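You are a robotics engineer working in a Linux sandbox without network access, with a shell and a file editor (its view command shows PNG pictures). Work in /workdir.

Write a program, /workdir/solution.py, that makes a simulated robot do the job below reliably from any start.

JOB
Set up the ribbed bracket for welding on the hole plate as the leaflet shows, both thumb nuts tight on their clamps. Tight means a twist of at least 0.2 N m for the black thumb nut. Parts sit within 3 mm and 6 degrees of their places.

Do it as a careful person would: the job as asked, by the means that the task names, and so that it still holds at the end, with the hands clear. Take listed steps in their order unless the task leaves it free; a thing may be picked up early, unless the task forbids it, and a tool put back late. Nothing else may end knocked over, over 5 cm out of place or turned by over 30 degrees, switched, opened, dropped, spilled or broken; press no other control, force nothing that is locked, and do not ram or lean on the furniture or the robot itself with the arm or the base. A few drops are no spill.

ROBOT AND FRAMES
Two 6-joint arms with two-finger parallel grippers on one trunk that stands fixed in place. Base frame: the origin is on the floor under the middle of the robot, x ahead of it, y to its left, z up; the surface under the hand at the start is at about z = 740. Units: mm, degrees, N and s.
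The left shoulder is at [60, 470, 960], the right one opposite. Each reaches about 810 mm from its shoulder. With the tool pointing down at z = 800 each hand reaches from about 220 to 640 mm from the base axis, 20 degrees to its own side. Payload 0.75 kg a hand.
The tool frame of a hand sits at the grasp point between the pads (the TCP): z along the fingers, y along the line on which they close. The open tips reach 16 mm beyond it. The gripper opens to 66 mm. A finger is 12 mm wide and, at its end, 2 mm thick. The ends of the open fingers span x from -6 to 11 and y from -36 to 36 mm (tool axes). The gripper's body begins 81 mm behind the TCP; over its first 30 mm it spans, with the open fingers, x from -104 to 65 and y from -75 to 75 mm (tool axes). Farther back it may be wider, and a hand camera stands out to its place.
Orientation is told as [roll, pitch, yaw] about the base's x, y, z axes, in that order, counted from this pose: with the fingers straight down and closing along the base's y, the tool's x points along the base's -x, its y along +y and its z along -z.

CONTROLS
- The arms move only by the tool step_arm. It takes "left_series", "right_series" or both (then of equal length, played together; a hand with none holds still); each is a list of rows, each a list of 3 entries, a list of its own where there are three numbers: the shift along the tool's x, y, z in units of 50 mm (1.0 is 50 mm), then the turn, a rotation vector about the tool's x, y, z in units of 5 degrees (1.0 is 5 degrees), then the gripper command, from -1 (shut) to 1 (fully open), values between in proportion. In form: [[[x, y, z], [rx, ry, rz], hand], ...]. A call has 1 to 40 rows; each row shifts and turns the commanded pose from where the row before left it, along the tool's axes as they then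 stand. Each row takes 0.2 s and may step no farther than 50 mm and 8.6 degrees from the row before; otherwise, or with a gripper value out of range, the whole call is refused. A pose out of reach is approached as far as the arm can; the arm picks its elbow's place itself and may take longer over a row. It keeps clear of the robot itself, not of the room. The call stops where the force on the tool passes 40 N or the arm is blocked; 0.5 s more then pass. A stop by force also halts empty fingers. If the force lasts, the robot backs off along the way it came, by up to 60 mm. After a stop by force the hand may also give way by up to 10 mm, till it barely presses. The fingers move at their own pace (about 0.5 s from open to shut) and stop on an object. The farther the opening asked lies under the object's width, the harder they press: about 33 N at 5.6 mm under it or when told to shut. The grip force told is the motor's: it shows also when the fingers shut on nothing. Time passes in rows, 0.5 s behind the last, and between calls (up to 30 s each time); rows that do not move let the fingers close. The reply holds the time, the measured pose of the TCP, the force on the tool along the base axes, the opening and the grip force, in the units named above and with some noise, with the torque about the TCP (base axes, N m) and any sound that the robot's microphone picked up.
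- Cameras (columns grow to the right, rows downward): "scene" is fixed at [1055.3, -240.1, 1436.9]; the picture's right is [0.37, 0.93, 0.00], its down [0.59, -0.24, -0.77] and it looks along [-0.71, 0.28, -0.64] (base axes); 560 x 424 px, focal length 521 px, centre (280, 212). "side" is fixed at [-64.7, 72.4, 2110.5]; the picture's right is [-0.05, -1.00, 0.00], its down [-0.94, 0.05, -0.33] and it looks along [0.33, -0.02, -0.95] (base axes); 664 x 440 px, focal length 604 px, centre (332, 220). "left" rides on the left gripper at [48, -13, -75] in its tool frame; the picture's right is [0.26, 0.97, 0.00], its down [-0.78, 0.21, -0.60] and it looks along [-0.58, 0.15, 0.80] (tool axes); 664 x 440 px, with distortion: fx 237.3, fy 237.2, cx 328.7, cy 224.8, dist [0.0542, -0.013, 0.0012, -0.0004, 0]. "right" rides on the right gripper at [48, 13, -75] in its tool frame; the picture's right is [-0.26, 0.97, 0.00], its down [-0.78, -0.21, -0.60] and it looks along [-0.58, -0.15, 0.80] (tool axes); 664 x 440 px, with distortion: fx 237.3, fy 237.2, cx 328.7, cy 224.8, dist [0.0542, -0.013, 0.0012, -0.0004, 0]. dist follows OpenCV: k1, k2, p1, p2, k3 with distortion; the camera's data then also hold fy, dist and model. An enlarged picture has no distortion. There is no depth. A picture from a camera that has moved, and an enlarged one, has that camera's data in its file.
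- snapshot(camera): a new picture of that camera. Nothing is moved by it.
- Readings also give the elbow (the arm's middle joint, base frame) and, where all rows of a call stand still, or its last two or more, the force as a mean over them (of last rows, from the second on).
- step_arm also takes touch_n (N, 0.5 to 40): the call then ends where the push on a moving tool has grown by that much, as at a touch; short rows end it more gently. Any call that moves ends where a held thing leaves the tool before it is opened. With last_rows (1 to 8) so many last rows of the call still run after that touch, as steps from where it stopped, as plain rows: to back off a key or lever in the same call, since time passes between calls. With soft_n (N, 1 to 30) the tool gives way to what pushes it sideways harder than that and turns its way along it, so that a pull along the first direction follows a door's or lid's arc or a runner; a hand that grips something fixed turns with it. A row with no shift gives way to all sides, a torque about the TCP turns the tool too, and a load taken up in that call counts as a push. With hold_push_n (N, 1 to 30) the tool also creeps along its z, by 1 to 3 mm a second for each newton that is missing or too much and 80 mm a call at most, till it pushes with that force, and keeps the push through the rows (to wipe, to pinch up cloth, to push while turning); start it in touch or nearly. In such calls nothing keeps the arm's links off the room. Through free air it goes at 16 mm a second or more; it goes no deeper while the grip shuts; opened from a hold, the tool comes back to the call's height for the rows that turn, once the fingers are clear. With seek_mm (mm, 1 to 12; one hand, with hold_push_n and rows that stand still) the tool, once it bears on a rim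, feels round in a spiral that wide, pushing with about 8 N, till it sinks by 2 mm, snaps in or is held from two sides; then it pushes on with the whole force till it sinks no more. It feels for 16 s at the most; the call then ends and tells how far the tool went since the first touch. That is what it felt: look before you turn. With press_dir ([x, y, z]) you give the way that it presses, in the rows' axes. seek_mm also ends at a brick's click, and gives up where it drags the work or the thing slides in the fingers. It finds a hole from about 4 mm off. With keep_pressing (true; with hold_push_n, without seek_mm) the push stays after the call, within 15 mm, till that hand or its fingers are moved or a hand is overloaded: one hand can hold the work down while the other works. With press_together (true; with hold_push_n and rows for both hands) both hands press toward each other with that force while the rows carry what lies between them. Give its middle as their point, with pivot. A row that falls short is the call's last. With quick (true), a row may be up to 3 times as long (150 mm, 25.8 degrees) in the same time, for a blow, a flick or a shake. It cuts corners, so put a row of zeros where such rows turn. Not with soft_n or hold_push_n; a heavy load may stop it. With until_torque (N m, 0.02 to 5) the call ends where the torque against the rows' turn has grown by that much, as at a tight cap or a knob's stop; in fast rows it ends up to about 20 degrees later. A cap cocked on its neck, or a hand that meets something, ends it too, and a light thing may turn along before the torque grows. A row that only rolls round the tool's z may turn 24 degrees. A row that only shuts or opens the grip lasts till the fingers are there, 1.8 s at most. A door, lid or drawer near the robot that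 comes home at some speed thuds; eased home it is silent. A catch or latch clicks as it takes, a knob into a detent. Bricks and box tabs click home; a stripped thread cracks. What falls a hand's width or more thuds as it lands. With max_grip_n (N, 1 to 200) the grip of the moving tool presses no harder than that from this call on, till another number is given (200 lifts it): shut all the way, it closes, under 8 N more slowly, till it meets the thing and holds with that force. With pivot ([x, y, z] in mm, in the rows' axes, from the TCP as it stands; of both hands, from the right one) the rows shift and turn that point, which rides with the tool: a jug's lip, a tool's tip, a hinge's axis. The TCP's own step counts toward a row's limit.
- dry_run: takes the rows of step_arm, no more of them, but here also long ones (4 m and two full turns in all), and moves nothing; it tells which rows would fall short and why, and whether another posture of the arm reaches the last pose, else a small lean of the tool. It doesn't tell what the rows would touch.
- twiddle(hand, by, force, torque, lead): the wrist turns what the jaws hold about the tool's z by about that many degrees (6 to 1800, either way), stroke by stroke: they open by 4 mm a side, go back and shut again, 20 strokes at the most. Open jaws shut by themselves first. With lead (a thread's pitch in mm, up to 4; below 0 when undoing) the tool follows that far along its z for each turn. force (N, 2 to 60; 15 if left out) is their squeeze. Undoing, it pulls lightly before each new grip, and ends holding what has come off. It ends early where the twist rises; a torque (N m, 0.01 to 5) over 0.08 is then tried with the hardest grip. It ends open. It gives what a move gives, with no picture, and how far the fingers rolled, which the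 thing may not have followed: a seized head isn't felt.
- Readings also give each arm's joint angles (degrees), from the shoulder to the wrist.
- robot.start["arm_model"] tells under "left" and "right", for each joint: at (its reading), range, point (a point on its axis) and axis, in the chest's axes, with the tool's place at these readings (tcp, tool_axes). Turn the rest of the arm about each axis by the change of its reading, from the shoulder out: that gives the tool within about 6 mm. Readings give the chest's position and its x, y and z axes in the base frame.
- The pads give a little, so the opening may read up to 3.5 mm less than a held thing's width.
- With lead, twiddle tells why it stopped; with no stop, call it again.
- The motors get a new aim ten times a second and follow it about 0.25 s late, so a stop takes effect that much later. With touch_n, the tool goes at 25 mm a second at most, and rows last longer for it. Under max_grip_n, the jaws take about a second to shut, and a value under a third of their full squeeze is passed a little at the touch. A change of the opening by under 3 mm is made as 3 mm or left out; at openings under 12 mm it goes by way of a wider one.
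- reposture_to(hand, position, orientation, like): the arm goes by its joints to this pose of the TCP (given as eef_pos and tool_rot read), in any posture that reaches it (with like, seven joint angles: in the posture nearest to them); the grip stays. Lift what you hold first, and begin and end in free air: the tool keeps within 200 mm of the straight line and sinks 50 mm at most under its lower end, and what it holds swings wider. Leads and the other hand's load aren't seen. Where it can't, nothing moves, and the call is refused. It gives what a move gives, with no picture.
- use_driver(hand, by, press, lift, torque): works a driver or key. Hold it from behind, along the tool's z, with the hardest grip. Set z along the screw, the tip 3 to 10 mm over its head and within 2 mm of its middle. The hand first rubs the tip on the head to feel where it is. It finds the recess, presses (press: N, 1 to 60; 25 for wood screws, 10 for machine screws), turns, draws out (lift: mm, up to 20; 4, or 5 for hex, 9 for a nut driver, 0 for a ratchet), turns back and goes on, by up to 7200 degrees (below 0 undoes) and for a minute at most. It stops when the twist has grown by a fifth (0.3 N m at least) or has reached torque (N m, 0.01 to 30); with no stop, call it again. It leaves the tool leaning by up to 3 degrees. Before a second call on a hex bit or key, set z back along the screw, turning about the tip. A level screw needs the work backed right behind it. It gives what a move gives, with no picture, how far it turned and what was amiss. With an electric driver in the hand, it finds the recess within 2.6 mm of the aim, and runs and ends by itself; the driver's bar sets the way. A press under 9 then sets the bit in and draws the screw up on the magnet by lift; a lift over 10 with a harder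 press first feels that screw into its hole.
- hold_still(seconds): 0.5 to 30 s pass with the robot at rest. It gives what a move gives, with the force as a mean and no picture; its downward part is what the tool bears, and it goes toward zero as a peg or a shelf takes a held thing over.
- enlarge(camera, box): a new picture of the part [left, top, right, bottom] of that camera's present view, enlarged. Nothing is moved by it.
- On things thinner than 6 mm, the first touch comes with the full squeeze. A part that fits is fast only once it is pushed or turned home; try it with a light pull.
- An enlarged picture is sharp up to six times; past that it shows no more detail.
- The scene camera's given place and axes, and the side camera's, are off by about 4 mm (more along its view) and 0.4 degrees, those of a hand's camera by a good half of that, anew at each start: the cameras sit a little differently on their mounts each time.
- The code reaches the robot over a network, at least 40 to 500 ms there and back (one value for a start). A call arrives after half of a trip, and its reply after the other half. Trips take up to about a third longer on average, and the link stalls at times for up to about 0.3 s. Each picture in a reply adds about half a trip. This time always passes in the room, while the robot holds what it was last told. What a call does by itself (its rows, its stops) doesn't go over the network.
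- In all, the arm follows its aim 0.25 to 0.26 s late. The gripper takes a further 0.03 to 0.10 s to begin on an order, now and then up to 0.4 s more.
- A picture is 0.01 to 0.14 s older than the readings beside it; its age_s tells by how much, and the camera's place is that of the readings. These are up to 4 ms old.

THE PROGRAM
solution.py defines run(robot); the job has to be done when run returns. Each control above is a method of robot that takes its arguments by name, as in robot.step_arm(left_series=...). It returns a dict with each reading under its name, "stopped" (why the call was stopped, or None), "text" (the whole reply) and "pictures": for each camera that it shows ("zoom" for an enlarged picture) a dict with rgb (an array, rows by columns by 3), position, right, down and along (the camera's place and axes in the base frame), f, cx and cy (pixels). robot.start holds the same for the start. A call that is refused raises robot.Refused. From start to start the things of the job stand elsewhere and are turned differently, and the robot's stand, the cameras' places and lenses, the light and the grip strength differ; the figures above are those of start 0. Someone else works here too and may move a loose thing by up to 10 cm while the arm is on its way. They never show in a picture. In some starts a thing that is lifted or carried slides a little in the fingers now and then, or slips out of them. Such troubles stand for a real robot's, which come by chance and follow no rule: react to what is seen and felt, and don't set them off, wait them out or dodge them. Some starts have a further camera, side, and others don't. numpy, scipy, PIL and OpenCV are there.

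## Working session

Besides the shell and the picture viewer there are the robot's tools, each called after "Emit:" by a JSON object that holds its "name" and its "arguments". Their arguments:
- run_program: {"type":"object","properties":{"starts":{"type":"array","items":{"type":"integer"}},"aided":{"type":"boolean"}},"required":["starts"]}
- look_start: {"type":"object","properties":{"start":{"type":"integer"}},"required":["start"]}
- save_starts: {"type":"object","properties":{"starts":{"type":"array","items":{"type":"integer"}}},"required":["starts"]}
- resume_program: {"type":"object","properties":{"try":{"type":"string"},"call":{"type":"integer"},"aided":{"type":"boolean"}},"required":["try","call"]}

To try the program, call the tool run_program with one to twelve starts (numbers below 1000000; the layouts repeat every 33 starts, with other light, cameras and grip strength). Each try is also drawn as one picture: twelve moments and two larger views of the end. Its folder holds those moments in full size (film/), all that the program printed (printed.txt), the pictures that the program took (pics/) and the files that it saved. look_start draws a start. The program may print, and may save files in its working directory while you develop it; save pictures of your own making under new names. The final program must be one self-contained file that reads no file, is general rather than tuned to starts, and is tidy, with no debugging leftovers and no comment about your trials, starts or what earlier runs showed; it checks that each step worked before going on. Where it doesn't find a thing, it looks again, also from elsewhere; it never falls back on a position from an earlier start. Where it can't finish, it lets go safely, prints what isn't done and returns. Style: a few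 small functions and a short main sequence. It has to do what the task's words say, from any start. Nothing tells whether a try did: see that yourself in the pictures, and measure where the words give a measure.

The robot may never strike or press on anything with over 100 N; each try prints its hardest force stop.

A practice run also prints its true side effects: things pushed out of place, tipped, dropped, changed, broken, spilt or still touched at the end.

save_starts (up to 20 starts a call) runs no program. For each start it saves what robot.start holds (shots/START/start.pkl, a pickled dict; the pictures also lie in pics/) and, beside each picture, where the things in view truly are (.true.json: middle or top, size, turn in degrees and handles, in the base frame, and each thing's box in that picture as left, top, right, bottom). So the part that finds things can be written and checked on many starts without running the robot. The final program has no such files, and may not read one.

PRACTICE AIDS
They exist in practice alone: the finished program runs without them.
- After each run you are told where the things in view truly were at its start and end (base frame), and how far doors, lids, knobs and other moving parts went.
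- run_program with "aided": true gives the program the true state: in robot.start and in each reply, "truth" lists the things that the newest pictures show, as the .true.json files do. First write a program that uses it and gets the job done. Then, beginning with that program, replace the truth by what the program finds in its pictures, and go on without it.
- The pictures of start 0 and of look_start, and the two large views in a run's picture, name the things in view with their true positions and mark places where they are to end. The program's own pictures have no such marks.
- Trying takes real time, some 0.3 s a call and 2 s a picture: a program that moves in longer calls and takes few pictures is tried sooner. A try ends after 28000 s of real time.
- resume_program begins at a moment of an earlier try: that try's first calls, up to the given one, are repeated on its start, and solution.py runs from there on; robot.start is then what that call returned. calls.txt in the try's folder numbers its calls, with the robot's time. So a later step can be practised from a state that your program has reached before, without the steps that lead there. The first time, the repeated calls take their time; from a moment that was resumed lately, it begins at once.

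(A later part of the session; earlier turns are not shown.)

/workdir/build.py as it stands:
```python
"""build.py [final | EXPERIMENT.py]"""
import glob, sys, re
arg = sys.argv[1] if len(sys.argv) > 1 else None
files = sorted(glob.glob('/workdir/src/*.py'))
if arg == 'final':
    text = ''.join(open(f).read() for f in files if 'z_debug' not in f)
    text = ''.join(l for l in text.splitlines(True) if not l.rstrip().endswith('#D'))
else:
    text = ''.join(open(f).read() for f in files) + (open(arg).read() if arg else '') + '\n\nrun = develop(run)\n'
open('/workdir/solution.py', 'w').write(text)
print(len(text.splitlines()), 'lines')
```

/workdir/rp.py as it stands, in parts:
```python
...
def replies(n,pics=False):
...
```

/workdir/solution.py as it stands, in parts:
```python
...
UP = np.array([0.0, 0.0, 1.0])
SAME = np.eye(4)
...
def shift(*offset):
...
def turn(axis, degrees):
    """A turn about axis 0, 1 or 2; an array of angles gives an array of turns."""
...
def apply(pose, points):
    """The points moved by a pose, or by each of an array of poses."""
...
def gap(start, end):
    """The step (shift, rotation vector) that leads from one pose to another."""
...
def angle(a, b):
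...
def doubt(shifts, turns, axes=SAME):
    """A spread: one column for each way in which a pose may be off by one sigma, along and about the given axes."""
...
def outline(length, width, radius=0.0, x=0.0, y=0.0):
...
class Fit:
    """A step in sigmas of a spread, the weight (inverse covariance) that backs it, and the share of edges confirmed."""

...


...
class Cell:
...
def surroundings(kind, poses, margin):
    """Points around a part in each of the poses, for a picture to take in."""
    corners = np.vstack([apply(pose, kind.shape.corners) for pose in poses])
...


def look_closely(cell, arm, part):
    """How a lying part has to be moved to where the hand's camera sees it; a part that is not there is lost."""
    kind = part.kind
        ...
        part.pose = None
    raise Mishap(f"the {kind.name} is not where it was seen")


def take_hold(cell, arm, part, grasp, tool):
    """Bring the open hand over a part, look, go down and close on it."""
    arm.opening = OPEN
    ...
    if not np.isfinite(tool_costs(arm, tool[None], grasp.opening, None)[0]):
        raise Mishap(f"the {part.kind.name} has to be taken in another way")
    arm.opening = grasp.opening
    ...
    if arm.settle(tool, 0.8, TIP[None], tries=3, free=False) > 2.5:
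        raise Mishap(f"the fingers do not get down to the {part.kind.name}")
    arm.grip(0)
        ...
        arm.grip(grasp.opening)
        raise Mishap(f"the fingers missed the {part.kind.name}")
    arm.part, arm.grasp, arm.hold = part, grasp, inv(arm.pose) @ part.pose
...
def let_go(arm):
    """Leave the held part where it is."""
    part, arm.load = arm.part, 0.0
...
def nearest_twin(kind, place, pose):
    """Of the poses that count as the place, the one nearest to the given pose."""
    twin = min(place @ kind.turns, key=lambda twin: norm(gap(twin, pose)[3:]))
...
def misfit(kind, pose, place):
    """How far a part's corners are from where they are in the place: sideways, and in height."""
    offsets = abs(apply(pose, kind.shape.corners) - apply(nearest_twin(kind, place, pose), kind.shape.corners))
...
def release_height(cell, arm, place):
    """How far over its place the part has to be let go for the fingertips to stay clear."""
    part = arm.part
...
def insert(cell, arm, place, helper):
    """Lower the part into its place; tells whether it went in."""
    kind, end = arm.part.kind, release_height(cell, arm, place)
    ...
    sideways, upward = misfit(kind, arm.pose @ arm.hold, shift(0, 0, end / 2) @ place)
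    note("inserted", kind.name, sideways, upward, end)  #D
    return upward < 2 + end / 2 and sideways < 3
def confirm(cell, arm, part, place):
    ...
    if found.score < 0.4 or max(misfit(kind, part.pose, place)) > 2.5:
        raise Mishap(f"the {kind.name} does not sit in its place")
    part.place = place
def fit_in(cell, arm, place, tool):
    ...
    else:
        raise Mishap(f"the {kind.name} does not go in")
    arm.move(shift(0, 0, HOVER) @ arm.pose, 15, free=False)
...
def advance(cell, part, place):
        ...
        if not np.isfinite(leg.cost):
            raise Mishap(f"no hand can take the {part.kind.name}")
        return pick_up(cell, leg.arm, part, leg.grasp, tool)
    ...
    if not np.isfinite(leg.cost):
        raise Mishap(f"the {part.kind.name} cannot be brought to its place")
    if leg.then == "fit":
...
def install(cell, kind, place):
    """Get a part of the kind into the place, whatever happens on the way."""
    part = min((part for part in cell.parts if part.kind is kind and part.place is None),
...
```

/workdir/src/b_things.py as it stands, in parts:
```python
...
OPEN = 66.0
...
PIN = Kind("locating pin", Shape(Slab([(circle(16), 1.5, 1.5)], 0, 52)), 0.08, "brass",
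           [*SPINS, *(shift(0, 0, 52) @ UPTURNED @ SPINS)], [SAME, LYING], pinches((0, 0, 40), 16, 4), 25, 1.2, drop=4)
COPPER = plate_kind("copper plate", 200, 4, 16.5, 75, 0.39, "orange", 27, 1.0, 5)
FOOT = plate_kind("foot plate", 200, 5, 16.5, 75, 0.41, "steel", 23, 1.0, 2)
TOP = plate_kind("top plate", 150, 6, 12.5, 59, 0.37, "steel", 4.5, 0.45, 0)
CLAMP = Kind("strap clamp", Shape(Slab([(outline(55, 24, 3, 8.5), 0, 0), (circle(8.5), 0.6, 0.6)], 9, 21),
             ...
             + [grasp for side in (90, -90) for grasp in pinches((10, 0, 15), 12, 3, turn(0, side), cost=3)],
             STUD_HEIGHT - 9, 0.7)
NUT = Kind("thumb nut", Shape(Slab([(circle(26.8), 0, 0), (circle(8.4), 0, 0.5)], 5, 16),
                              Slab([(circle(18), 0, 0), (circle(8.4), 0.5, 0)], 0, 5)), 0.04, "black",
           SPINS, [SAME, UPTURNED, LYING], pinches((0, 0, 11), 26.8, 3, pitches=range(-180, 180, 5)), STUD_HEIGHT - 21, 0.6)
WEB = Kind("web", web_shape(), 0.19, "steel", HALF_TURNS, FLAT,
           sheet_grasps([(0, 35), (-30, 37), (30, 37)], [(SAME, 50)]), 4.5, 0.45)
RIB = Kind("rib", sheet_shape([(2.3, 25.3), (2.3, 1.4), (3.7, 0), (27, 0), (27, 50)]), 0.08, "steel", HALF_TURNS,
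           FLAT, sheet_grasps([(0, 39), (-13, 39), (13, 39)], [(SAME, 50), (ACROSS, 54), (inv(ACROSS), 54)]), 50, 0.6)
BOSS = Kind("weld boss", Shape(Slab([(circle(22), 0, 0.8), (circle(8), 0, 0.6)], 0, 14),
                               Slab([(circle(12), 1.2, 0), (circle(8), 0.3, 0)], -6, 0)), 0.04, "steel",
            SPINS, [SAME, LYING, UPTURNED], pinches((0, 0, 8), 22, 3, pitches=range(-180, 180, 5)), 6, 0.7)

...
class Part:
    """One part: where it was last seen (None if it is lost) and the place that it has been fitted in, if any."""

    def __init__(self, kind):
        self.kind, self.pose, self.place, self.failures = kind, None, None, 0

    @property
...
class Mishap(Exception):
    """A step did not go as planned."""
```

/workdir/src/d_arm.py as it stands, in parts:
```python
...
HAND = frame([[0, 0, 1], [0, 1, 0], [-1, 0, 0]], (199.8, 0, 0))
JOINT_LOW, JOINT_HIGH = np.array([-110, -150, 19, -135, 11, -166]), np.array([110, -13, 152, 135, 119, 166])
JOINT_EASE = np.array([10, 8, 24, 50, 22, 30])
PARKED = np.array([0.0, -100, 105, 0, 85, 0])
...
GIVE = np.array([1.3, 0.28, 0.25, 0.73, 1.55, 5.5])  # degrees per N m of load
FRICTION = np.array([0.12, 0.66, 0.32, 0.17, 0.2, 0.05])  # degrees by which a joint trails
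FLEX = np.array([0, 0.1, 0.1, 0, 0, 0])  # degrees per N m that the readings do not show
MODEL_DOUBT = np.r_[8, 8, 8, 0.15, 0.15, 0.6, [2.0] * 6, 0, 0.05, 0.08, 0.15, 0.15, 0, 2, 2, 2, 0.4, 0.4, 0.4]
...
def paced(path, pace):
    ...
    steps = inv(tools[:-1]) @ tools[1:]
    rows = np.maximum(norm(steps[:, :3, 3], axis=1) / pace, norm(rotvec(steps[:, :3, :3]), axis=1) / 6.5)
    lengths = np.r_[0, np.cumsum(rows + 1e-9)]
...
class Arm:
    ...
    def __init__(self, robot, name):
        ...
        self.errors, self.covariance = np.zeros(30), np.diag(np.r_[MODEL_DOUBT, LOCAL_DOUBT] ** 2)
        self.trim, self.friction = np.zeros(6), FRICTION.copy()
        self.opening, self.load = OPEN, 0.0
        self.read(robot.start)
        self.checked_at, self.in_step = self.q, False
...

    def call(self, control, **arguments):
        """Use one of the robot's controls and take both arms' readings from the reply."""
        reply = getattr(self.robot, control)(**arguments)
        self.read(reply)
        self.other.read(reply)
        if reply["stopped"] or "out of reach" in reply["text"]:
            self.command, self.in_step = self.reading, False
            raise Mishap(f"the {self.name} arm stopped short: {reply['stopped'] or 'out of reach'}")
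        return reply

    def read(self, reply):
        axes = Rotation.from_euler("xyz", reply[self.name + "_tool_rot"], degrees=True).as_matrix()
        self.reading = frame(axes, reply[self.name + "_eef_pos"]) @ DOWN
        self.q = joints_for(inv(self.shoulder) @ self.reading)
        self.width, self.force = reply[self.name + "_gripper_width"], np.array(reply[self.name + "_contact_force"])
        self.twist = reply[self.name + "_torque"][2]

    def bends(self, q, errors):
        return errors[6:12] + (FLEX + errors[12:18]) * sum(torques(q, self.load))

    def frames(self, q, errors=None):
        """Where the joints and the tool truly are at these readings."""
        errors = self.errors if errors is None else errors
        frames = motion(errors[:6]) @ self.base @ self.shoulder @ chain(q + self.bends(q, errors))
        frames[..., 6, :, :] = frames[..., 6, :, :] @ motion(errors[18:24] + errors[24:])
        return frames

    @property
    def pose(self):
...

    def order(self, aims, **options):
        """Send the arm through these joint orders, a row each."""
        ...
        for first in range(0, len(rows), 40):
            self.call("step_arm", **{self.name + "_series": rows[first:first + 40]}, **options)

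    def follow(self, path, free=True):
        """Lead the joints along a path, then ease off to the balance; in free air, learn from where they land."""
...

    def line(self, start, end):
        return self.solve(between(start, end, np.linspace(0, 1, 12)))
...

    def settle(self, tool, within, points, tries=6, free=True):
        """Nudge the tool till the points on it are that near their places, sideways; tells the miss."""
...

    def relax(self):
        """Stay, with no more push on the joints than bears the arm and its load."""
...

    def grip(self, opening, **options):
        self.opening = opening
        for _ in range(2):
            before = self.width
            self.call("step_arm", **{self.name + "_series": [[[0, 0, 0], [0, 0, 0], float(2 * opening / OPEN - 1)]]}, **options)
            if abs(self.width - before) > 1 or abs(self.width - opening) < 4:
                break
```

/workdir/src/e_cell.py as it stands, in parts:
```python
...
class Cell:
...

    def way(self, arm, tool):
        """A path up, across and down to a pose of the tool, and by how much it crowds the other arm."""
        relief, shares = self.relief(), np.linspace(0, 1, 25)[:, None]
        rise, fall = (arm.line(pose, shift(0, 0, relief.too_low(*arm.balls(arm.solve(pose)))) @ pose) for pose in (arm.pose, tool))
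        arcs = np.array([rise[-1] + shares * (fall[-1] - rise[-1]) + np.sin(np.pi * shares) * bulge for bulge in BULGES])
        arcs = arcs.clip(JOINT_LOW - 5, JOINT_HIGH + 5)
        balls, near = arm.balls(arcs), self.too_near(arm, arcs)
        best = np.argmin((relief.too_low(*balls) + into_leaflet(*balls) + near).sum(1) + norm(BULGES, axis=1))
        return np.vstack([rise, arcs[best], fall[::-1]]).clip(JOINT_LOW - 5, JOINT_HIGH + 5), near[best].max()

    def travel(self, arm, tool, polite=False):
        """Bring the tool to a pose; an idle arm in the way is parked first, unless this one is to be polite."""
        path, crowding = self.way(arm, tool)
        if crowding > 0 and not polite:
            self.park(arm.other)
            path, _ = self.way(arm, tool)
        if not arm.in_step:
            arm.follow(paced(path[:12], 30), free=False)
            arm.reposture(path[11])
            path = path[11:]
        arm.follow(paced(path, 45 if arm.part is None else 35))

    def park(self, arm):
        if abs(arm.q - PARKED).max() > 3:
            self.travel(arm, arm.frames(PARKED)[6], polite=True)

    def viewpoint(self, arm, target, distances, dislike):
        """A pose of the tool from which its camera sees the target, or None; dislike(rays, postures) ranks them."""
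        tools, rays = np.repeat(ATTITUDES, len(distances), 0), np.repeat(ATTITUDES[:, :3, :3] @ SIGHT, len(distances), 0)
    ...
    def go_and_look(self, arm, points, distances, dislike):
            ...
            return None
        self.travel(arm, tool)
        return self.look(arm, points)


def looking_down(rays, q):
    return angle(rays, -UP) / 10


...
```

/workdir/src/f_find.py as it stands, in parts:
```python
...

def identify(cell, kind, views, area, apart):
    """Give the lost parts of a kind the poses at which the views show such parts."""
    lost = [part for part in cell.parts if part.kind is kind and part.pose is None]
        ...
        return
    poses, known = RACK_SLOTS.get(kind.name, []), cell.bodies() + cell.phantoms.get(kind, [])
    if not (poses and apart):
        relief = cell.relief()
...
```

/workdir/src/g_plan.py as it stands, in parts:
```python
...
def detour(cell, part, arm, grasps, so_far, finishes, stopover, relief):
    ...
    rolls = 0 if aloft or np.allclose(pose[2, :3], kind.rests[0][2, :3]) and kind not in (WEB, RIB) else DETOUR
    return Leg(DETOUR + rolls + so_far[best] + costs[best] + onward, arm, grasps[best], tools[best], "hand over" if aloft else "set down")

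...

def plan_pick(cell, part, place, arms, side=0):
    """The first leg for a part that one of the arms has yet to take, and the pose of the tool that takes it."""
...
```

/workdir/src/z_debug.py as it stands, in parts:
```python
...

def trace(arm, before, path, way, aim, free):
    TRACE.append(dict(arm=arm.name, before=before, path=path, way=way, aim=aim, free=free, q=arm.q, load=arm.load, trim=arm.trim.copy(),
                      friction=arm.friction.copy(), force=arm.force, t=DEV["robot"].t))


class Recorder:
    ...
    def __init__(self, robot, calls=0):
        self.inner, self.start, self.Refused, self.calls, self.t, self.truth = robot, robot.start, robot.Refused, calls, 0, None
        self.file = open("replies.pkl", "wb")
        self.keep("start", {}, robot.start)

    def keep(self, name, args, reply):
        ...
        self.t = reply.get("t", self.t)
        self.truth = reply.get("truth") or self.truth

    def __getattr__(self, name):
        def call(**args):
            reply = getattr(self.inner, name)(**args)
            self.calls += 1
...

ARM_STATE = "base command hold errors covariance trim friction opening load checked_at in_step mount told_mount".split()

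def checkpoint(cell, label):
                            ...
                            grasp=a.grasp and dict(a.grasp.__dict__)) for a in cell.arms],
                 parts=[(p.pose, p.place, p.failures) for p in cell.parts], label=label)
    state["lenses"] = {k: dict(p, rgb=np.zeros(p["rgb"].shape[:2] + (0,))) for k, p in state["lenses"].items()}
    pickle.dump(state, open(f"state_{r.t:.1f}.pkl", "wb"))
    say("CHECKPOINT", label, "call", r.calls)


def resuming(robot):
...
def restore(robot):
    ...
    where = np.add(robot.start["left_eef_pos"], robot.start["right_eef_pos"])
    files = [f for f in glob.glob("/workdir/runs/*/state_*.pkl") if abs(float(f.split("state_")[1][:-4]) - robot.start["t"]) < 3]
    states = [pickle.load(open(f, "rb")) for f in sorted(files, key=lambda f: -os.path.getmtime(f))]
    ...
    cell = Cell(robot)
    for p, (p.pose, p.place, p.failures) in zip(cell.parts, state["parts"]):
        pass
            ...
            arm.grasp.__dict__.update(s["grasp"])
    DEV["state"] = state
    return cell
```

```bash
cd /workdir; cp -r src tmp/src_v2; python3 - <<'EOF'
import re
p='src/d_arm.py'; s=open(p).read()
def rep(a,b):
    global s
    assert s.count(a)==1,(s.count(a),a)
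    s=s.replace(a,b)
rep("np.array([110, -13, 152, 135, 119, 166])","np.array([110, -10.5, 152, 135, 119, 166])")
rep("JOINT_EASE = np.array([10, 8, 24, 50, 22, 30])","JOINT_EASE = np.array([10, 10, 24, 50, 22, 30])")
rep("FRICTION = np.array([0.12, 0.66, 0.32, 0.17, 0.2, 0.05])  # degrees by which a joint trails\n",
    "FRICTION = np.array([0.14, 0.15, 0.33, 0.12, 0.13, 0.07])  # degrees by which a joint trails\nFRICTION_RISE = np.array([0, 0.09, 0, 0, 0, 0])  # more of them per N m\n")
rep("axis=1) / 6.5)","axis=1) / 7.5)")
rep("        self.trim, self.friction = np.zeros(6), FRICTION.copy()\n        self.opening, self.load = OPEN, 0.0\n",
    "        self.trim, self.opening, self.load = np.zeros(6), OPEN, 0.0\n")
a=s.index("    def call(self"); b=s.index("    def read(self")
s=s[:a]+'''    def call(self, control, **arguments):
        """Use one of the robot's controls and take both arms' readings from the reply."""
        try:
            reply = getattr(self.robot, control)(**arguments)
        except self.robot.Refused as refusal:
            raise Mishap(f"the {self.name} arm refused a move: {refusal}")
        self.read(reply)
        self.other.read(reply)
        short = "out of reach" in reply["text"]
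        if reply["stopped"] or short:
            self.command, self.in_step = self.reading, False
        for arm in (self, self.other):
            if arm.part and arm.width < arm.grasp.width / 2 - 0.5:
                part = arm.forget_part()
                part.lose()
                raise Mishap(f"the {part.kind.name} slipped out of the fingers")
        if short:
            raise Mishap(f"the {self.name} arm cannot reach there")
        if reply["stopped"]:
            raise Halt(f"the {self.name} arm was stopped: {reply['stopped']}")

    def forget_part(self):
        """Note that the held part is now on its own, where the hand has it."""
        part, self.part, self.load = self.part, None, 0.0
        part.pose = self.pose @ self.hold
        return part

'''+s[b:]
a=s.index("    def follow(self"); b=s.index("    def line(self")
s=s[:a]+'''    def lead(self, path, press):
        """Lead the joints along a path, ahead by their friction; tells for each how surely it had to move."""
        stirred = np.tanh((abs(path - self.q).max(0) / 0.1) ** 3)
        ways = np.tanh(np.diff(path, axis=0, prepend=[self.q]) / 0.02)
        ways[-1] = np.tanh((path[-1] - (path[-4] if len(path) > 3 else self.q)) / 0.02)
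        aims = self.neutral(path, press) + (FRICTION + FRICTION_RISE * abs(sum(torques(path, self.load)))) * ways * stirred
        self.order([*aims, aims[-1]])
        return stirred

    def follow(self, path, free=True, press=0.0):
        """Go along a path of the joints, more slowly after a stop; in free air, learn from where they land."""
        for tries_left in (2, 1, 0):
            try:
                before = self.q  #D
                stirred = self.lead(path, press)
                break
            except Halt:
                if not tries_left:
                    raise
                path = paced(np.vstack([self.q, path[norm(path - self.q, axis=1).argmin():]]), 4 * tries_left)
        trace(self, before, path, free)  #D
        if free:
            miss = (path[-1] - self.q).clip(-1.5, 1.5)
            self.trim += (miss - 0.8 * miss.clip(-0.3, 0.3)) * stirred

'''+s[b:]
a=s.index("    def settle(self"); b=s.index("    def relax(self")
s=s[:a]+'''    def settle(self, tool, points, sideways, upward, free=True):
        """Nudge the tool till the points on it are that near their places; tells the miss as a share of that."""
        for tries_left in (3, 2, 1, 0):
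            misses = abs(apply(tool, points) - apply(self.pose, points))
            miss = max(norm(misses[:, :2], axis=1).max() / sideways, misses[:, 2].max() / upward)
            note("settle", self.name, tries_left, miss, gap(self.pose, tool))  #D
            if miss < 1 or not tries_left:
                return miss
            self.move(tool, 10, free)

    def wiggle(self, tool, radius):
        """Aim at a pose that the tool is kept from, circling about it."""
        shares = np.linspace(0, 1, 22)[1:]
        offsets = radius * np.sin(np.pi * shares) ** 0.5 * np.array([np.cos(4 * np.pi * shares), np.sin(4 * np.pi * shares)])
        self.follow(self.solve(np.array([shift(x, y, 0) @ tool for x, y in offsets.T])), free=False)

'''+s[b:]
rep('''    def grip(self, opening, **options):
        self.opening = opening
        for _ in range(2):
            before = self.width
            self.call("step_arm", **{self.name + "_series": [[[0, 0, 0], [0, 0, 0], float(2 * opening / OPEN - 1)]]}, **options)
            if abs(self.width - before) > 1 or abs(self.width - opening) < 4:
                break
''','''    def grip(self, opening):
        self.opening, before = opening, self.width
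        for _ in range(2):
            if abs(self.width - before) < 1 and abs(self.width - opening) > 2:
                self.call("step_arm", **{self.name + "_series": [[[0, 0, 0], [0, 0, 0], float(2 * opening / OPEN - 1)]]})
''')
rep("    def order(self, aims, **options):","    def order(self, aims):")
rep("rows[first:first + 40]}, **options)","rows[first:first + 40]})")
open(p,'w').write(s)

p='src/e_cell.py'; s=open(p).read()
a=s.index("    def way(self"); b=s.index("    def park(self")
s=s[:a]+'''    def way(self, arm, tool):
        """Paths up, across and down to a pose of the tool, and by how much they crowd the other arm."""
        relief, shares = self.relief(), np.linspace(0, 1, 25)[:, None]
        rise, fall = (arm.line(pose, shift(0, 0, relief.too_low(*arm.balls(arm.solve(pose)))) @ pose) for pose in (arm.pose, tool))
        arcs = np.array([rise[-1] + shares * (fall[-1] - rise[-1]) + np.sin(np.pi * shares) * bulge for bulge in BULGES])
        arcs = arcs.clip(JOINT_LOW - 2, JOINT_HIGH + 2)
        balls, near = arm.balls(arcs), self.too_near(arm, arcs)
        best = np.argmin((relief.too_low(*balls) + into_leaflet(*balls) + near).sum(1) + norm(BULGES, axis=1))
        return [path.clip(JOINT_LOW - 2, JOINT_HIGH + 2) for path in (rise, arcs[best], fall[::-1])], near[best].max()

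    def rise(self, arm):
        """Lift a hand clear of everything, and make sure of its commanded pose."""
        rise = self.way(arm, arm.pose)[0][0]
        arm.follow(paced(rise, 15), free=False)
        if not arm.in_step:
            arm.reposture(rise[-1])

    def travel(self, arm, tool, polite=False):
        """Bring the tool to a pose; an idle arm in the way is parked first, unless this one is to be polite."""
        if not arm.in_step:
            self.rise(arm)
        paths, crowding = self.way(arm, tool)
        if crowding > 0 and not polite:
            self.park(arm.other)
            paths, _ = self.way(arm, tool)
        arm.follow(np.vstack([paced(path, 45 if arm.part is None else 35) for path in paths]))

'''+s[b:]
rep('''        self.travel(arm, tool)
        return self.look(arm, points)
''','''        try:
            self.travel(arm, tool)
        except Mishap:
            self.rise(arm)
            return None
        return self.look(arm, points)
''')
open(p,'w').write(s)

p='src/b_things.py'; s=open(p).read()
rep('''    """One part: where it was last seen (None if it is lost) and the place that it has been fitted in, if any."""

    def __init__(self, kind):
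        self.kind, self.pose, self.place, self.failures = kind, None, None, 0
''','''    """One part: its pose (None while it is lost), the pose that it was lost from, and the place that it is fitted in."""

    def __init__(self, kind):
        self.kind, self.failures = kind, 0
        self.pose = self.last_pose = self.place = None

    def lose(self):
        self.pose, self.last_pose = None, self.pose
''')
rep('''    """A step did not go as planned."""
''','''    """A step did not go as planned."""


class Halt(Mishap):
    """The robot has stopped a move."""
''')
rep("pinches((0, 0, 40), 16, 4), 25, 1.2, drop=4)","pinches((0, 0, 40), 16, 4), 25, 1.4, drop=4)")
rep('0.39, "orange", 27, 1.0, 5)','0.39, "orange", 27, 1.4, 6)')
rep('0.41, "steel", 23, 1.0, 2)','0.41, "steel", 23, 1.4, 6)')
rep('0.37, "steel", 4.5, 0.45, 0)','0.37, "steel", 4.5, 0.8, 0)')
rep("STUD_HEIGHT - 9, 0.7)","STUD_HEIGHT - 9, 1.1)")
rep("STUD_HEIGHT - 21, 0.6)","STUD_HEIGHT - 21, 0.8)")
rep("[(SAME, 50)]), 4.5, 0.45)","[(SAME, 50)]), 4.5, 0.8)")
rep("(inv(ACROSS), 54)]), 50, 0.6)","(inv(ACROSS), 54)]), 50, 1.0)")
rep("pitches=range(-180, 180, 5)), 6, 0.7)","pitches=range(-180, 180, 5)), 6, 1.0)")
open(p,'w').write(s)

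p='src/f_find.py'; s=open(p).read()
rep('''def identify(cell, kind, views, area, apart):
    """Give the lost parts of a kind the poses at which the views show such parts."""''','''def identify(cell, kind, views, area, apart, hints=()):
    """Give the lost parts of a kind the poses at which the views show such parts; hints are poses worth a try."""''')
rep("poses, known = RACK_SLOTS.get(kind.name, []), cell.bodies()","poses, known = [*RACK_SLOTS.get(kind.name, []), *hints], cell.bodies()")
rep("    if not (poses and apart):","    if not (kind.name in RACK_SLOTS and apart):")
open(p,'w').write(s)

p='src/g_plan.py'; s=open(p).read()
rep('''def plan_pick(''','''def way_aside(cell, arm):
    """The easiest pose of the tool for leaving the held part on the table, or None."""
    part, grasps = arm.part, [arm.grasp.slipped(inv(arm.hold))]
    relief = cell.relief(part)
    options = [grasp_costs(arm, part.kind, pose, grasps, relief) for pose, aloft in stopovers(cell, part, arm) if not aloft]
    costs, tools = min(options, key=lambda option: option[0][0], default=([np.inf], None))
    return tools[0] if np.isfinite(costs[0]) else None


def plan_pick(''')
open(p,'w').write(s)
EOF
cat > src/h_job.py <<'EOF'


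# ---------------------------------------------------------------- picking up

def surroundings(kind, poses, margin):
    """Points around a part in each of the poses, for a picture to take in."""
    corners = np.vstack([apply(pose, kind.shape.corners) for pose in poses])
    return np.vstack([corners + (x, y, 0) for x, y in outline(2 * margin, 2 * margin)])


def look_closely(cell, arm, part):
    """How a lying part has to be moved to where the hand's camera sees it; a part that is not there is lost."""
    kind = part.kind
    view = cell.look(arm, surroundings(kind, [part.pose], 22))
    for sideways in (3, 9):
        spread = resting_doubt(kind, part.pose, sideways)
        spread[2, 2] += 2
        found = fit(view, [part.body], part.middle, spread, cell.bodies(part))
        note("close", kind.name, found, view, [part.body], cell.bodies(part))  #D
        if found.score > 0.45 and found.count > 40:
            part.pose = found.motion @ part.pose
            return found.motion
    if part is not arm.other.part:
        cell.phantoms.setdefault(kind, []).append(part.body)
        part.lose()
    raise Mishap(f"the {kind.name} is not where it was seen")


def take_hold(cell, arm, part, grasp, tool):
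    """Bring the open hand over a part, look, go down and close on it."""
    arm.opening = OPEN
    cell.travel(arm, shift(0, 0, HOVER) @ tool, polite=part is arm.other.part)
    for _ in range(3):
        before, tool = tool, look_closely(cell, arm, part) @ tool
        if norm(gap(before, tool)) < 7:
            break
        arm.move(shift(0, 0, HOVER) @ tool)
    if not np.isfinite(tool_costs(arm, tool[None], grasp.opening, None)[0]):
        raise Mishap(f"the {part.kind.name} has to be taken in another way")
    arm.opening = grasp.opening
    clearance = apply(part.pose, part.kind.shape.corners)[:, 2].max() - apply(tool, TIP)[2] + 7
    arm.settle(shift(0, 0, clearance) @ tool, TIP[None], 1.5, 4)
    if arm.settle(tool, TIP[None], 1.5, 1.5, free=False) > 2.5:
        raise Mishap(f"the fingers do not get down to the {part.kind.name}")
    arm.grip(0)
    note("gripped", arm.name, arm.width, grasp.width, gap(tool, arm.pose))  #D
    if not max(grasp.width / 2, grasp.width - 5) < arm.width < grasp.width + 2:
        arm.grip(grasp.opening)
        raise Mishap(f"the fingers missed the {part.kind.name}")
    arm.part, arm.grasp, arm.hold = part, grasp, inv(arm.pose) @ part.pose
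    arm.hold[1, 3] -= gap(SAME, inv(arm.pose) @ tool)[1]


def watch(cell, arm, place=None):
    """Measure how the part sits in the hand; near its place, the camera is first set right on the fixture."""
    kind, fixture, pose = arm.part.kind, cell.fixture(arm.part), arm.pose @ arm.hold
    view = cell.look(arm, surroundings(kind, [pose], 14) if place is None else surroundings(kind, [pose, place], 50 - kind.shape.radius / 3))
    if place is not None:
        arm.register(view, fixture, [(kind.shape, pose)])
    body, fits = (kind.shape, arm.pose @ arm.hold), []
    for spread in doubt((2, 0.6, 2), (1.5, 4, 1.5), arm.pose), doubt((7, 1, 7), (3, 15, 3), arm.pose):
        fits.append(fit(view, [body], arm.pose[:3, 3], spread, fixture))
        note("held", kind.name, fits[-1], view, [body], fixture)  #D
        if fits[-1].score > 0.62:
            break
    found = max(fits, key=lambda f: f.score)
    if found.score < 0.4:
        raise Mishap(f"the {kind.name} is not to be made out in the hand")
    arm.hold = inv(arm.pose) @ found.motion @ body[1]


def let_go(arm):
    """Leave the held part where it is."""
    arm.forget_part()
    arm.relax()
    arm.grip(arm.grasp.opening)


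def withdraw(arm):
    arm.move(shift(0, 0, HOVER) @ arm.pose, 15, free=False)


def lift(cell, arm):
    """Take the weight of the part in the hand, from the table or from the other hand."""
    if arm.part is arm.other.part:
        arm.load = arm.part.kind.mass
        arm.relax()
        let_go(arm.other)
        withdraw(arm.other)
        cell.park(arm.other)
    else:
        start, arm.load = arm.pose, arm.part.kind.mass
        arm.move(shift(0, 0, 35) @ start, 10, free=False)
    watch(cell, arm)


# ---------------------------------------------------------------- putting down and fitting

def nearest_twin(kind, place, pose):
    """Of the poses that count as the place, the one nearest to the given pose."""
    twin = min(place @ kind.turns, key=lambda twin: norm(gap(twin, pose)[3:]))
    return twin @ turn(2, gap(SAME, inv(twin) @ pose)[5]) if spins_freely(kind, twin) else twin


def misfit(kind, pose, place):
    """How far a part's corners are from where they are in the place: sideways, and in height."""
    offsets = abs(apply(pose, kind.shape.corners) - apply(nearest_twin(kind, place, pose), kind.shape.corners))
    return norm(offsets[:, :2], axis=1).max(), offsets[:, 2].max()


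def tool_over(arm, place, height):
    """The pose of the tool that has the held part at a height over its place."""
    return shift(0, 0, height) @ nearest_twin(arm.part.kind, place, arm.pose @ arm.hold) @ inv(arm.hold)


def height_over(arm, place):
    return apply(arm.pose @ arm.hold, arm.part.kind.shape.middle)[2] - apply(place, arm.part.kind.shape.middle)[2]


def line_up(cell, arm, place):
    """Hold the part right over its place, as the camera sees it."""
    kind = arm.part.kind
    for _ in range(2):
        watch(cell, arm, place)
        arm.settle(tool_over(arm, place, kind.entry + 5), apply(arm.hold, kind.shape.corners), kind.play, 2.5)


def release_height(cell, arm, place):
    """How far over its place the part has to be let go for the fingertips to stay clear."""
    skins = gripper_skin(np.array([arm.grasp.width, arm.grasp.opening]))[:, SKIN[:, 2] > 0]
    tips = apply(tool_over(arm, place, 0), skins.reshape(-1, 3))
    return float(np.clip((cell.relief(arm.part).height(tips, 1) + 0.5 - tips[:, 2]).max(), 0, arm.part.kind.drop))


def sink(arm, place, height):
    """Lower the part to a height over its place, feeling for the way in where it catches; tells if it got there."""
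    for radius in (0, 1.5, 3):
        if radius:
            arm.wiggle(tool_over(arm, place, height_over(arm, place) - 6), radius)
        arm.move(tool_over(arm, place, height - 3), 6, free=False)
        over = height_over(arm, place)
        note("sink", arm.part.kind.name, height, radius, over, gap(tool_over(arm, place, over), arm.pose))  #D
        if over < height + 2.2:
            return True
    return False


def insert(cell, arm, place):
    """Lower the part into its place; tells whether it went in."""
    kind, end = arm.part.kind, release_height(cell, arm, place)
    first = max(kind.entry - 5, end)
    if not all(sink(arm, place, height) for height in np.linspace(first, end, int(np.ceil((first - end) / 12)) + 1)):
        return False
    watch(cell, arm, place)
    sideways, upward = misfit(kind, arm.pose @ arm.hold, shift(0, 0, end / 2) @ place)
    note("inserted", kind.name, sideways, upward, end)  #D
    return upward < 2.4 + end and sideways < 3


def look_at_place(cell, arm, part, place):
    """Measure how a part that has been let go sits at its place; if it is not there, it is lost."""
    kind, others = part.kind, cell.fixture(part)
    view = cell.look(arm, surroundings(kind, [place], 50 - kind.shape.radius / 3))
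    body = kind.shape, nearest_twin(kind, place, part.pose)
    arm.register(view, others, [body])
    spread = doubt((1, 1, 2), (1.5, 1.5, 0.01 if spins_freely(kind, place) else 2))
    found = fit(view, [body], apply(place, kind.shape.middle), spread, others)
    note("confirm", kind.name, found, view, [body], others)  #D
    part.pose = found.motion @ body[1]
    note("confirmed", kind.name, np.array(misfit(kind, part.pose, place)), truth(kind))  #D
    if found.score < 0.4:
        part.lose()
        raise Mishap(f"the {kind.name} is not to be seen in its place")


def sits(part, place):
    return max(misfit(part.kind, part.pose, place)) < 2.5


def fit_in(cell, arm, place, tool):
    part, kind = arm.part, arm.part.kind
    cell.travel(arm, shift(0, 0, kind.entry + 14) @ tool)
    for _ in range(4):
        line_up(cell, arm, place)
        if kind is NUT:
            return screw_on(cell, arm, place)
        if insert(cell, arm, place):
            break
        arm.move(tool_over(arm, place, kind.entry + 9), 8, free=False)
    else:
        raise Mishap(f"the {kind.name} does not go in")
    let_go(arm)
    withdraw(arm)
    arm.grip(OPEN)
    look_at_place(cell, arm, part, place)
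    if not sits(part, place):
        raise Mishap(f"the {kind.name} does not sit in its place")


def set_down(cell, arm, tool):
    cell.travel(arm, shift(0, 0, 25) @ tool)
    arm.move(shift(0, 0, -5) @ tool, 5, free=False)
    let_go(arm)
    withdraw(arm)


# ---------------------------------------------------------------- the thumb nuts

PITCH = 1.25
TIGHT_LAG = 2.0  # degrees by which the wrist gives under a twist of well over 0.3 N m


def on_stud(part, place):
    offset = part.pose[:3, 3] - place[:3, 3]
    return part.kind is NUT and part.pose[2, 2] > 0.98 and norm(offset[:2]) < 2.5 and offset[2] < NUT.entry + 2


def stroke_of(cell, arm, part, place, tool):
    """The longest clockwise turn about the stud that the tool can make through a pose: its poses, 5 degrees apart."""
    tools = place @ turn(2, np.arange(300, -301, -5)) @ inv(place) @ tool
    costs, middle = tool_costs(arm, tools, arm.grasp.opening, cell.relief(part)), len(tools) // 2
    barred = np.flatnonzero(np.r_[True, costs > min(costs[middle], 8) + 3, True]) - 1
    return tools[barred[barred < middle].max() + 1:barred[barred > middle].min()], middle - barred[barred < middle].max() - 1


def screw_on(cell, arm, place):
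    """Set the held nut on its stud, and turn it down stroke by stroke till it is tight."""
    part = arm.part
    stroke, at = stroke_of(cell, arm, part, place, tool_over(arm, place, 0))
    height = min(height_over(arm, place), NUT.entry)
    arm.move(shift(0, 0, height - 5) @ stroke[at], 4, free=False)
    note("nut", height_over(arm, place), len(stroke), at, gap(shift(0, 0, height) @ stroke[at], arm.pose))  #D
    checkpoint(cell, "nut")  #D
    for _ in range(2 + 800 // len(stroke)):
        arm.follow(paced(arm.solve(shift(0, 0, height - 1) @ stroke[max(at, 0):]), 30), free=False, press=1.5)
        lag = gap(stroke[-1], arm.pose)[5]
        note("stroke", lag, arm.twist, height_over(arm, place), arm.width, gap(shift(0, 0, height) @ stroke[-1], arm.pose))  #D
        let_go(arm)
        look_at_place(cell, arm, part, shift(0, 0, height) @ place)
        height, at = part.pose[2, 3] - place[2, 3], 0
        if not on_stud(part, place):
            raise Mishap("the thumb nut is not on its stud")
        if lag > TIGHT_LAG and height < 1.5:
            part.tight = True
            return withdraw(arm)
        arm.follow(paced(arm.solve(shift(0, 0, height) @ stroke[::-1]), 30), free=False)
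        arm.grip(0)
        arm.part, arm.hold = part, inv(arm.pose) @ part.pose
    raise Mishap("the thumb nut does not get tight")


# ---------------------------------------------------------------- the job

SEARCH_ORDER = (WEB, RIB, FOOT, TOP, COPPER, CLAMP, PIN, NUT, BOSS)


def survey(cell):
    """Look over the whole table for the parts that are lost."""
    views = []
    for arm in cell.arms:
        cell.park(arm.other)
        views += survey_views(cell, arm)
    for apart in (True, False):
        for kind in SEARCH_ORDER:
            identify(cell, kind, views, TABLE_AREA, apart)
    note("found", [(p.kind.name, None if p.pose is None else p.middle.round().tolist()) for p in cell.parts if p.place is None])  #D


def search(cell, part, place):
    """Look for a lost part around where it was last, and then everywhere."""
    if part.last_pose is not None:
        spot = apply(part.last_pose, part.kind.shape.middle) * [1, 1, 0]
        arm = min(cell.arms, key=lambda arm: norm(apply(arm.base @ arm.shoulder, np.zeros(3)) - spot))
        arm.opening, area = OPEN, np.c_[outline(240, 240, 0, *spot[:2]), np.zeros(4)]
        ways = (0, 0, -1), (0.5, 0, -1), (0, -0.5 * arm.side, -1)
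        views = list(filter(None, (cell.go_and_look(arm, area, (300, 380, 460), looking_along(way)) for way in ways)))
        for apart in (True, False):
            identify(cell, part.kind, views, area[[2, 0], :2], apart, [place])
    if part.pose is None:
        survey(cell)
    if part.pose is None:
        cell.phantoms.pop(part.kind, None)
        raise Mishap(f"a {part.kind.name} is not to be found")


def pick_up(cell, part, place, arms, side=0):
    leg, tool = plan_pick(cell, part, place, arms, side)
    note("plan", part.kind.name, leg.cost, leg.arm and (leg.arm.name, leg.then, leg.grasp.point, leg.grasp.width, round(angle(tool[:3, 2], -UP)), round(angle(leg.end[:3, 2], -UP))))  #D
    if not np.isfinite(leg.cost):
        raise Mishap(f"no hand can take the {part.kind.name}")
    take_hold(cell, leg.arm, part, leg.grasp, tool)
    if on_stud(part, place):
        screw_on(cell, leg.arm, place)
    else:
        lift(cell, leg.arm)


def carry_on(cell, arm, place):
    """Take the held part one leg further on its way to its place."""
    part = arm.part
    leg = best_leg(cell, part, place, [(arm, [arm.grasp.slipped(inv(arm.hold))], np.zeros(1))])
    note("leg", part.kind.name, leg.cost, leg.then)  #D
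    if not np.isfinite(leg.cost):
        raise Mishap(f"the {part.kind.name} cannot be brought to its place")
    if leg.then == "fit":
        fit_in(cell, arm, place, leg.end)
    elif leg.then == "set down":
        set_down(cell, arm, leg.end)
    else:
        cell.travel(arm, leg.end)
        watch(cell, arm)
        part.pose = arm.pose @ arm.hold
        pick_up(cell, part, place, [arm.other], side=1)


def put_aside(cell, arm):
    """Leave the held part on a free spot of the table, or else as low as the hand gets where it is."""
    tool = way_aside(cell, arm)
    if tool is None:
        corners = apply(arm.pose @ arm.hold, arm.part.kind.shape.corners)
        points = np.vstack([corners, apply(arm.pose, gripper_skin(arm.grasp.opening))])
        tool = shift(0, 0, (cell.relief(arm.part).height(points, 2) - points[:, 2]).max() + 3) @ arm.pose
    set_down(cell, arm, tool)


def recover(cell, give_up_hold):
    """After a mishap, get both hands clear of things."""
    for arm in cell.arms:
        try:
            if arm.part and (arm.part is arm.other.part or arm.load == 0):
                let_go(arm)
            cell.rise(arm)
            if arm.part and give_up_hold:
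                put_aside(cell, arm)
        except Mishap as mishap:
            note("RECOVERY FAILED", mishap)  #D
            continue


def is_done(part, place):
    return part.pose is not None and (part.tight if part.kind is NUT else sits(part, place))


def install(cell, kind, place):
    """Get a part of the kind into the place, whatever happens on the way."""
    spare = [part for part in cell.parts if part.kind is kind and part.place is None]
    part, trouble = min(spare, key=lambda part: np.inf if part.pose is None else part.middle[1]), "it takes too many steps"
    for _ in range(40):
        holder = next((arm for arm in cell.arms if arm.part is part), None)
        try:
            if holder:
                carry_on(cell, holder, place)
            elif is_done(part, place):
                part.place, part.pose = place, part.pose if kind is CLAMP else nearest_twin(kind, place, part.pose)
                return
            elif part.pose is None:
                search(cell, part, place)
            else:
                pick_up(cell, part, place, cell.arms)
        except Mishap as mishap:
            note("MISHAP", mishap, truth(kind))  #D
            part.failures, trouble = part.failures + 1, mishap
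            if part.failures > MOST_FAILURES:
                break
            recover(cell, give_up_hold=part.failures % 2 == 0)
    raise Mishap(f"a {kind.name} could not be fitted: {trouble}")


MOST_FAILURES = 9


def prepare(cell):
    wake_up(cell)
    for arm in cell.arms:
        calibrate(cell, arm)
        cell.park(arm)
    survey(cell)


def run(robot):
    cell = Cell(robot)
    cell = restore(robot) if resuming(robot) else cell  #D
    try:
        prepare(cell)
        for kind, places in LEAFLET:
            for place in places:
                if any(part.kind is kind and part.place is not None and np.allclose(part.place, place) for part in cell.parts):  #D
                    continue  #D
                checkpoint(cell, kind.name)  #D
                install(cell, kind, place)
    except Mishap as mishap:
        print(f"Stopped, as {mishap}. Not fitted:", ", ".join(part.kind.name for part in cell.parts if part.place is None))
        note("GAVE UP", mishap)  #D
        recover(cell, give_up_hold=True)
    for arm in cell.arms:
        cell.park(arm)
EOF
python3 - <<'EOF'
p='/workdir/src/b_things.py'; s=open(p).read()
s=s.replace("self.kind, self.failures = kind, 0\n","self.kind, self.failures, self.tight = kind, 0, False\n")
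open(p,'w').write(s)
p='/workdir/src/z_debug.py'; s=open(p).read()
def rep(a,b):
    global s
    assert s.count(a)==1,(s.count(a),a)
    s=s.replace(a,b)
rep('''def trace(arm, before, path, way, aim, free):
    TRACE.append(dict(arm=arm.name, before=before, path=path, way=way, aim=aim, free=free, q=arm.q, load=arm.load, trim=arm.trim.copy(),
                      friction=arm.friction.copy(), force=arm.force, t=DEV["robot"].t))
''','''def trace(arm, before, path, free):
    TRACE.append(dict(arm=arm.name, before=before, path=path, free=free, q=arm.q, load=arm.load, trim=arm.trim.copy(),
                      force=arm.force, t=DEV["robot"].t))


def truth(kind):
    r = DEV["robot"]
    key = kind.name.split()[0 if "plate" in kind.name else -1]
    return " ".join(f"<{np.subtract(t['centre'], r.origin).round().astype(int).tolist()} y{t.get('yaw')} t{t.get('tilt')}>" for t in r.truth or [] if key in t["name"])


MOST_FAILURES = 4
real_prepare = prepare


def prepare(cell):
    if not resuming(cell.robot):
        real_prepare(cell)
''')
rep('''        self.file = open("replies.pkl", "wb")
''','''        self.file, self.origin = open("replies.pkl", "wb"), np.zeros(3)
''')
rep('''        self.truth = reply.get("truth") or self.truth
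''','''        self.truth = reply.get("truth") or self.truth
        for t in self.truth or []:
            if "web" in t["name"] and not self.origin.any():
                self.origin = np.r_[np.add(t["centre"][:2], (20, -290)), 765]
''')
rep("trim friction opening","trim opening")
rep("parts=[(p.pose, p.place, p.failures) for p in cell.parts], label=label)","parts=[(p.pose, p.place, p.failures, p.tight) for p in cell.parts], label=label, origin=r.origin)")
rep("for p, (p.pose, p.place, p.failures) in","for p, (p.pose, p.place, p.failures, p.tight) in")
rep('''    DEV["state"] = state
''','''    DEV["state"], robot.origin = state, state["origin"]
''')
rep('''    say("CHECKPOINT", label, "call", r.calls)
''','''    say("CHECKPOINT", label, "call", r.calls)
    pickle.dump(TRACE, open("trace.pkl", "wb"))
''')
open(p,'w').write(s)
EOF
python3 build.py; python3 -m pyflakes solution.py 2>&1 | head; python3 - <<'EOF'
import sys; sys.path.insert(0,'/workdir')
from rp import *
r=replies('019_0')
print(r[30][2].get('truth')); print(r[-1][2]['text'][:900])
EOF
```

```text
1884 lines
python3.13: No module named pyflakes
[{'name': 'copper backing plate', 'centre': [326.0, -276.0, 752.0], 'size': [200.0, 56.0, 4.0], 'yaw': -93.0, 'tilt': 0, 'foot_top_z': [750.0, 754.0]}, {'name': 'bracket foot plate', 'centre': [429.0, -237.0, 752.0], 'size': [200.0, 56.0, 5.0], 'yaw': -91.0, 'tilt': 0, 'foot_top_z': [750.0, 755.0]}, {'name': 'bracket top plate', 'centre': [527.0, -256.0, 753.0], 'size': [150.0, 56.0, 6.0], 'yaw': -91.0, 'tilt': 0, 'foot_top_z': [750.0, 756.0]}, {'name': 'bracket web', 'centre': [420.0, 360.0, 775.0], 'size': [124.0, 4.0, 59.0], 'yaw': -90.0, 'tilt': 0, 'foot_top_z': [745.0, 804.0]}, {'name': 'bracket rib', 'centre': [498.0, 426.0, 770.0], 'size': [54.0, 4.0, 50.0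], 'yaw': 0.0, 'tilt': 0, 'foot_top_z': [745.0, 795.0]}, {'name': 'bracket rib', 'centre': [498.0, 382.0, 770.0], 'size': [54.0, 4.0, 50.0], 'yaw': 0.0, 'tilt': 0, 'foot_top_z': [745.0, 795.0]}, {'name': 'bracket rib', 'centre': [498.0, 338.0, 770.0], 'size': [54.0, 4.0, 50.0], 'yaw': 0.0, 'tilt': 0, 'foot_top_z': [745.0, 795.0]}, {'name': 'bracket rib', 'centre': [498.0, 294.0, 770.0], 'size': [54.0, 4.0, 50.0], 'yaw': 0.0, 'tilt': 0, 'foot_top_z': [745.0, 795.0]}, {'name': 'locating pin', 'centre': [228.0, 166.0, 766.0], 'size': [16.0, 16.0, 52.0], 'yaw': -54.0, 'tilt': 0, 'foot_top_z': [740.0, 792.0]}, {'name': 'weld boss', 'centre': [338.0, 347.0, 750.0], 'size': [22.0, 22.0, 20.0], 'yaw': -36.0, 'tilt': 0, 'foot_top_z': [740.0, 760.0]}, {'name': 'strap clamp', 'centre': [233.0, 288.0, 747.0], 'size': [55.0, 24.0, 21.0], 'yaw': -76.0, 'tilt': 11, 'foot_top_z': [731.0, 763.0]}, {'name': 'locating pin', 'centre': [301.0, 48.0, 766.0], 'size': [16.0, 16.0, 52.0], 'yaw': 130.0, 'tilt': 0, 'foot_top_z': [740.0, 792.0]}, {'name': 'weld boss', 'centre': [558.0, 50.0, 750.0], 'size': [22.0, 22.0, 20.0], 'yaw': 126.0, 'tilt': 0, 'foot_top_z': [740.0, 760.0]}, {'name': 'strap clamp', 'centre': [270.0, 5.0, 747.0], 'size': [55.0, 24.0, 21.0], 'yaw': 172.0, 'tilt': 11, 'foot_top_z': [731.0, 763.0]}, {'name': 'black thumb nut', 'centre': [363.0, 268.0, 748.0], 'size': [27.0, 27.0, 16.0], 'yaw': -171.0, 'tilt': 0, 'foot_top_z': [740.0, 756.0]}, {'name': 'black thumb nut', 'centre': [298.0, -61.0, 748.0], 'size': [27.0, 27.0, 16.0], 'yaw': -66.0, 'tilt': 0, 'foot_top_z': [740.0, 756.0]}]
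t: 452.3
left_eef_pos: [270.2, 25.5, 913.7]
left_tool_rot: [43.7, -22.6, -36.3]
left_contact_force: [0.0, 2.8, -0.2]
left_torque: [0.01, 0.0, -0.01]
left_gripper_width: 65.9
left_finger_force: 0.1
left_joint angles: [80.9, 42.1, 0.0, 66.5, -43.4, 93.4, 59.8]
left_elbow: [99.0, 228.1, 1143.0]
right_eef_pos: [440.3, 58.4, 788.8]
right_tool_rot: [-0.1, 30.0, -89.8]
right_contact_force: [-6.4, -6.3, -1.1]
right_torque: [-0.14, 0.22, 0.05]
right_gripper_width: 55.8
right_finger_force: 32.7
right_joint angles: [48.4, 59.9, 0.0, 48.9, 25.5, 50.8, 125.4]
right_elbow: [251.9, -254.1, 1059.0]
right joints allow a turn about the tool's z of: [50.0, -300.0]
chest position: [0.1, 0.0, 960.0]
chest axes: [[1.0, 0.0, -0.0002], [0.0, 1.0, -0.0001], [0.0002, 0.0001, 1.0]]
stops so far: 1, the hardest at 40 N
stopped in row 5 (right hand): the force on the tool passed its limit at 40 N (the readings are f
```

```bash
cd /workdir; cat > tmp/ed.py <<'EOF'
"""Small helper for editing the sources."""
class Ed:
    def __init__(s,name):
        import glob
        s.p=glob.glob(f'/workdir/src/{name}*')[0]; s.s=open(s.p).read()
    def rep(s,a,b):
        assert s.s.count(a)==1,(s.s.count(a),a)
        s.s=s.s.replace(a,b); s.save(); return s
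    def cut(s,a,b,new):
        assert s.s.count(a)==1,(s.s.count(a),a)
        i=s.s.index(a); j=s.s.index(b,i+1) if b else len(s.s)
        s.s=s.s[:i]+new+s.s[j:]; s.save(); return s
    def save(s): open(s.p,'w').write(s.s)
EOF
python3 - <<'EOF'
import sys; sys.path.insert(0,'/workdir/tmp')
from ed import Ed
h=Ed('h')
h.rep("if arm.part and (arm.part is arm.other.part or arm.load == 0):","if arm.part and not arm.load:")
h.rep('''    height = min(height_over(arm, place), NUT.entry)
''','''    if len(stroke) < 6:
        raise Mishap("the hand has no room to turn the thumb nut")
    height, arm.load = min(height_over(arm, place), NUT.entry), 0.0
''')
h.rep("apart, [place])","apart, [place, part.last_pose])")
h.rep("found = max(fits, key=lambda f: f.score)\n","found = fits[-1] if fits[-1].score > fits[0].score + 0.05 else fits[0]\n")
h.rep("(first - end) / 12","(first - end) / 10")
h.rep('''    cell = restore(robot) if resuming(robot) else cell  #D
''','')
h.cut("                if any(part.kind is kind and part.place is not None","                install(cell, kind, place)","")
h.rep('''    for arm in cell.arms:
        cell.park(arm.other)
        views += survey_views(cell, arm)
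''','''    for arm in cell.arms:
        views += survey_views(cell, arm)
''')
h.rep('''        calibrate(cell, arm)
        cell.park(arm)
''','''        calibrate(cell, arm)
''')
e=Ed('e')
e.rep('''"""Paths up, across and down to a pose of the tool, and by how much they crowd the other arm."""''','''"""Paths up, across and down to a pose of the tool."""''')
e.rep("fall[::-1])], near[best].max()","fall[::-1])]")
e.rep("self.way(arm, arm.pose)[0][0]","self.way(arm, arm.pose)[0]")
e.cut('''        """Bring the tool to a pose; an idle''',"    def park(",'''        """Bring the tool to a pose; the other arm is parked first, unless this one is to be polite."""
        if not polite:
            self.park(arm.other)
        if not arm.in_step:
            self.rise(arm)
        arm.follow(np.vstack([paced(path, 45 if arm.part is None else 35) for path in self.way(arm, tool)]))

''')
e.rep('''        tool = self.viewpoint(arm, points.mean(0), distances, dislike)
''','''        self.park(arm.other)
        tool = self.viewpoint(arm, points.mean(0), distances, dislike)
''')
f=Ed('f')
f.rep("lost = [part for part in cell.parts if part.kind is kind and part.pose is None]","lost = sorted((part for part in cell.parts if part.kind is kind and part.pose is None), key=lambda part: part.failures)")
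z=Ed('z')
z.rep('''real_prepare = prepare

''','''real_prepare, real_install, RealCell = prepare, install, Cell


def Cell(robot):
    return restore(robot) if resuming(robot) else RealCell(robot)


def install(cell, kind, place):
    if not any(part.kind is kind and part.place is not None and np.allclose(part.place, place) for part in cell.parts):
        checkpoint(cell, kind.name)
        real_install(cell, kind, place)

''')
z.rep("    cell = Cell(robot)\n    for p,","    cell = RealCell(robot)\n    for p,")
EOF
python3 build.py; grep -n "abs(arm.q - PARKED)" solution.py; cat > tmp/fake.py <<'EOF'
"""Syntax and name check."""
import ast,builtins,sys
src=open('/workdir/solution.py').read(); tree=ast.parse(src)
defined=set(dir(builtins))
for n in ast.walk(tree):
    if isinstance(n,(ast.FunctionDef,ast.ClassDef)): defined.add(n.name)
    elif isinstance(n,ast.Name) and isinstance(n.ctx,ast.Store): defined.add(n.id)
    elif isinstance(n,ast.arg): defined.add(n.arg)
    elif isinstance(n,ast.alias): defined.add((n.asname or n.name).split('.')[0])
    elif isinstance(n,ast.ExceptHandler) and n.name: defined.add(n.name)
used={n.id for n in ast.walk(tree) if isinstance(n,ast.Name) and isinstance(n.ctx,ast.Load)}
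attrs={n.attr for n in ast.walk(tree) if isinstance(n,ast.Attribute)}
print('undefined',used-defined)
top={n.name for n in tree.body if isinstance(n,(ast.FunctionDef,ast.ClassDef))}|{m.id for n in tree.body if isinstance(n,ast.Assign) for t in n.targets for m in ast.walk(t) if isinstance(m,ast.Name)}
print('unused',top-used, {m.name for n in tree.body if isinstance(n,ast.ClassDef) for m in n.body if isinstance(m,ast.FunctionDef)}-attrs)
EOF
python3 tmp/fake.py
```

```text
1889 lines
1020:        if abs(arm.q - PARKED).max() > 3:
undefined set()
unused {'PITCH', 'LOG'} {'__init__', '__getattr__'}
```

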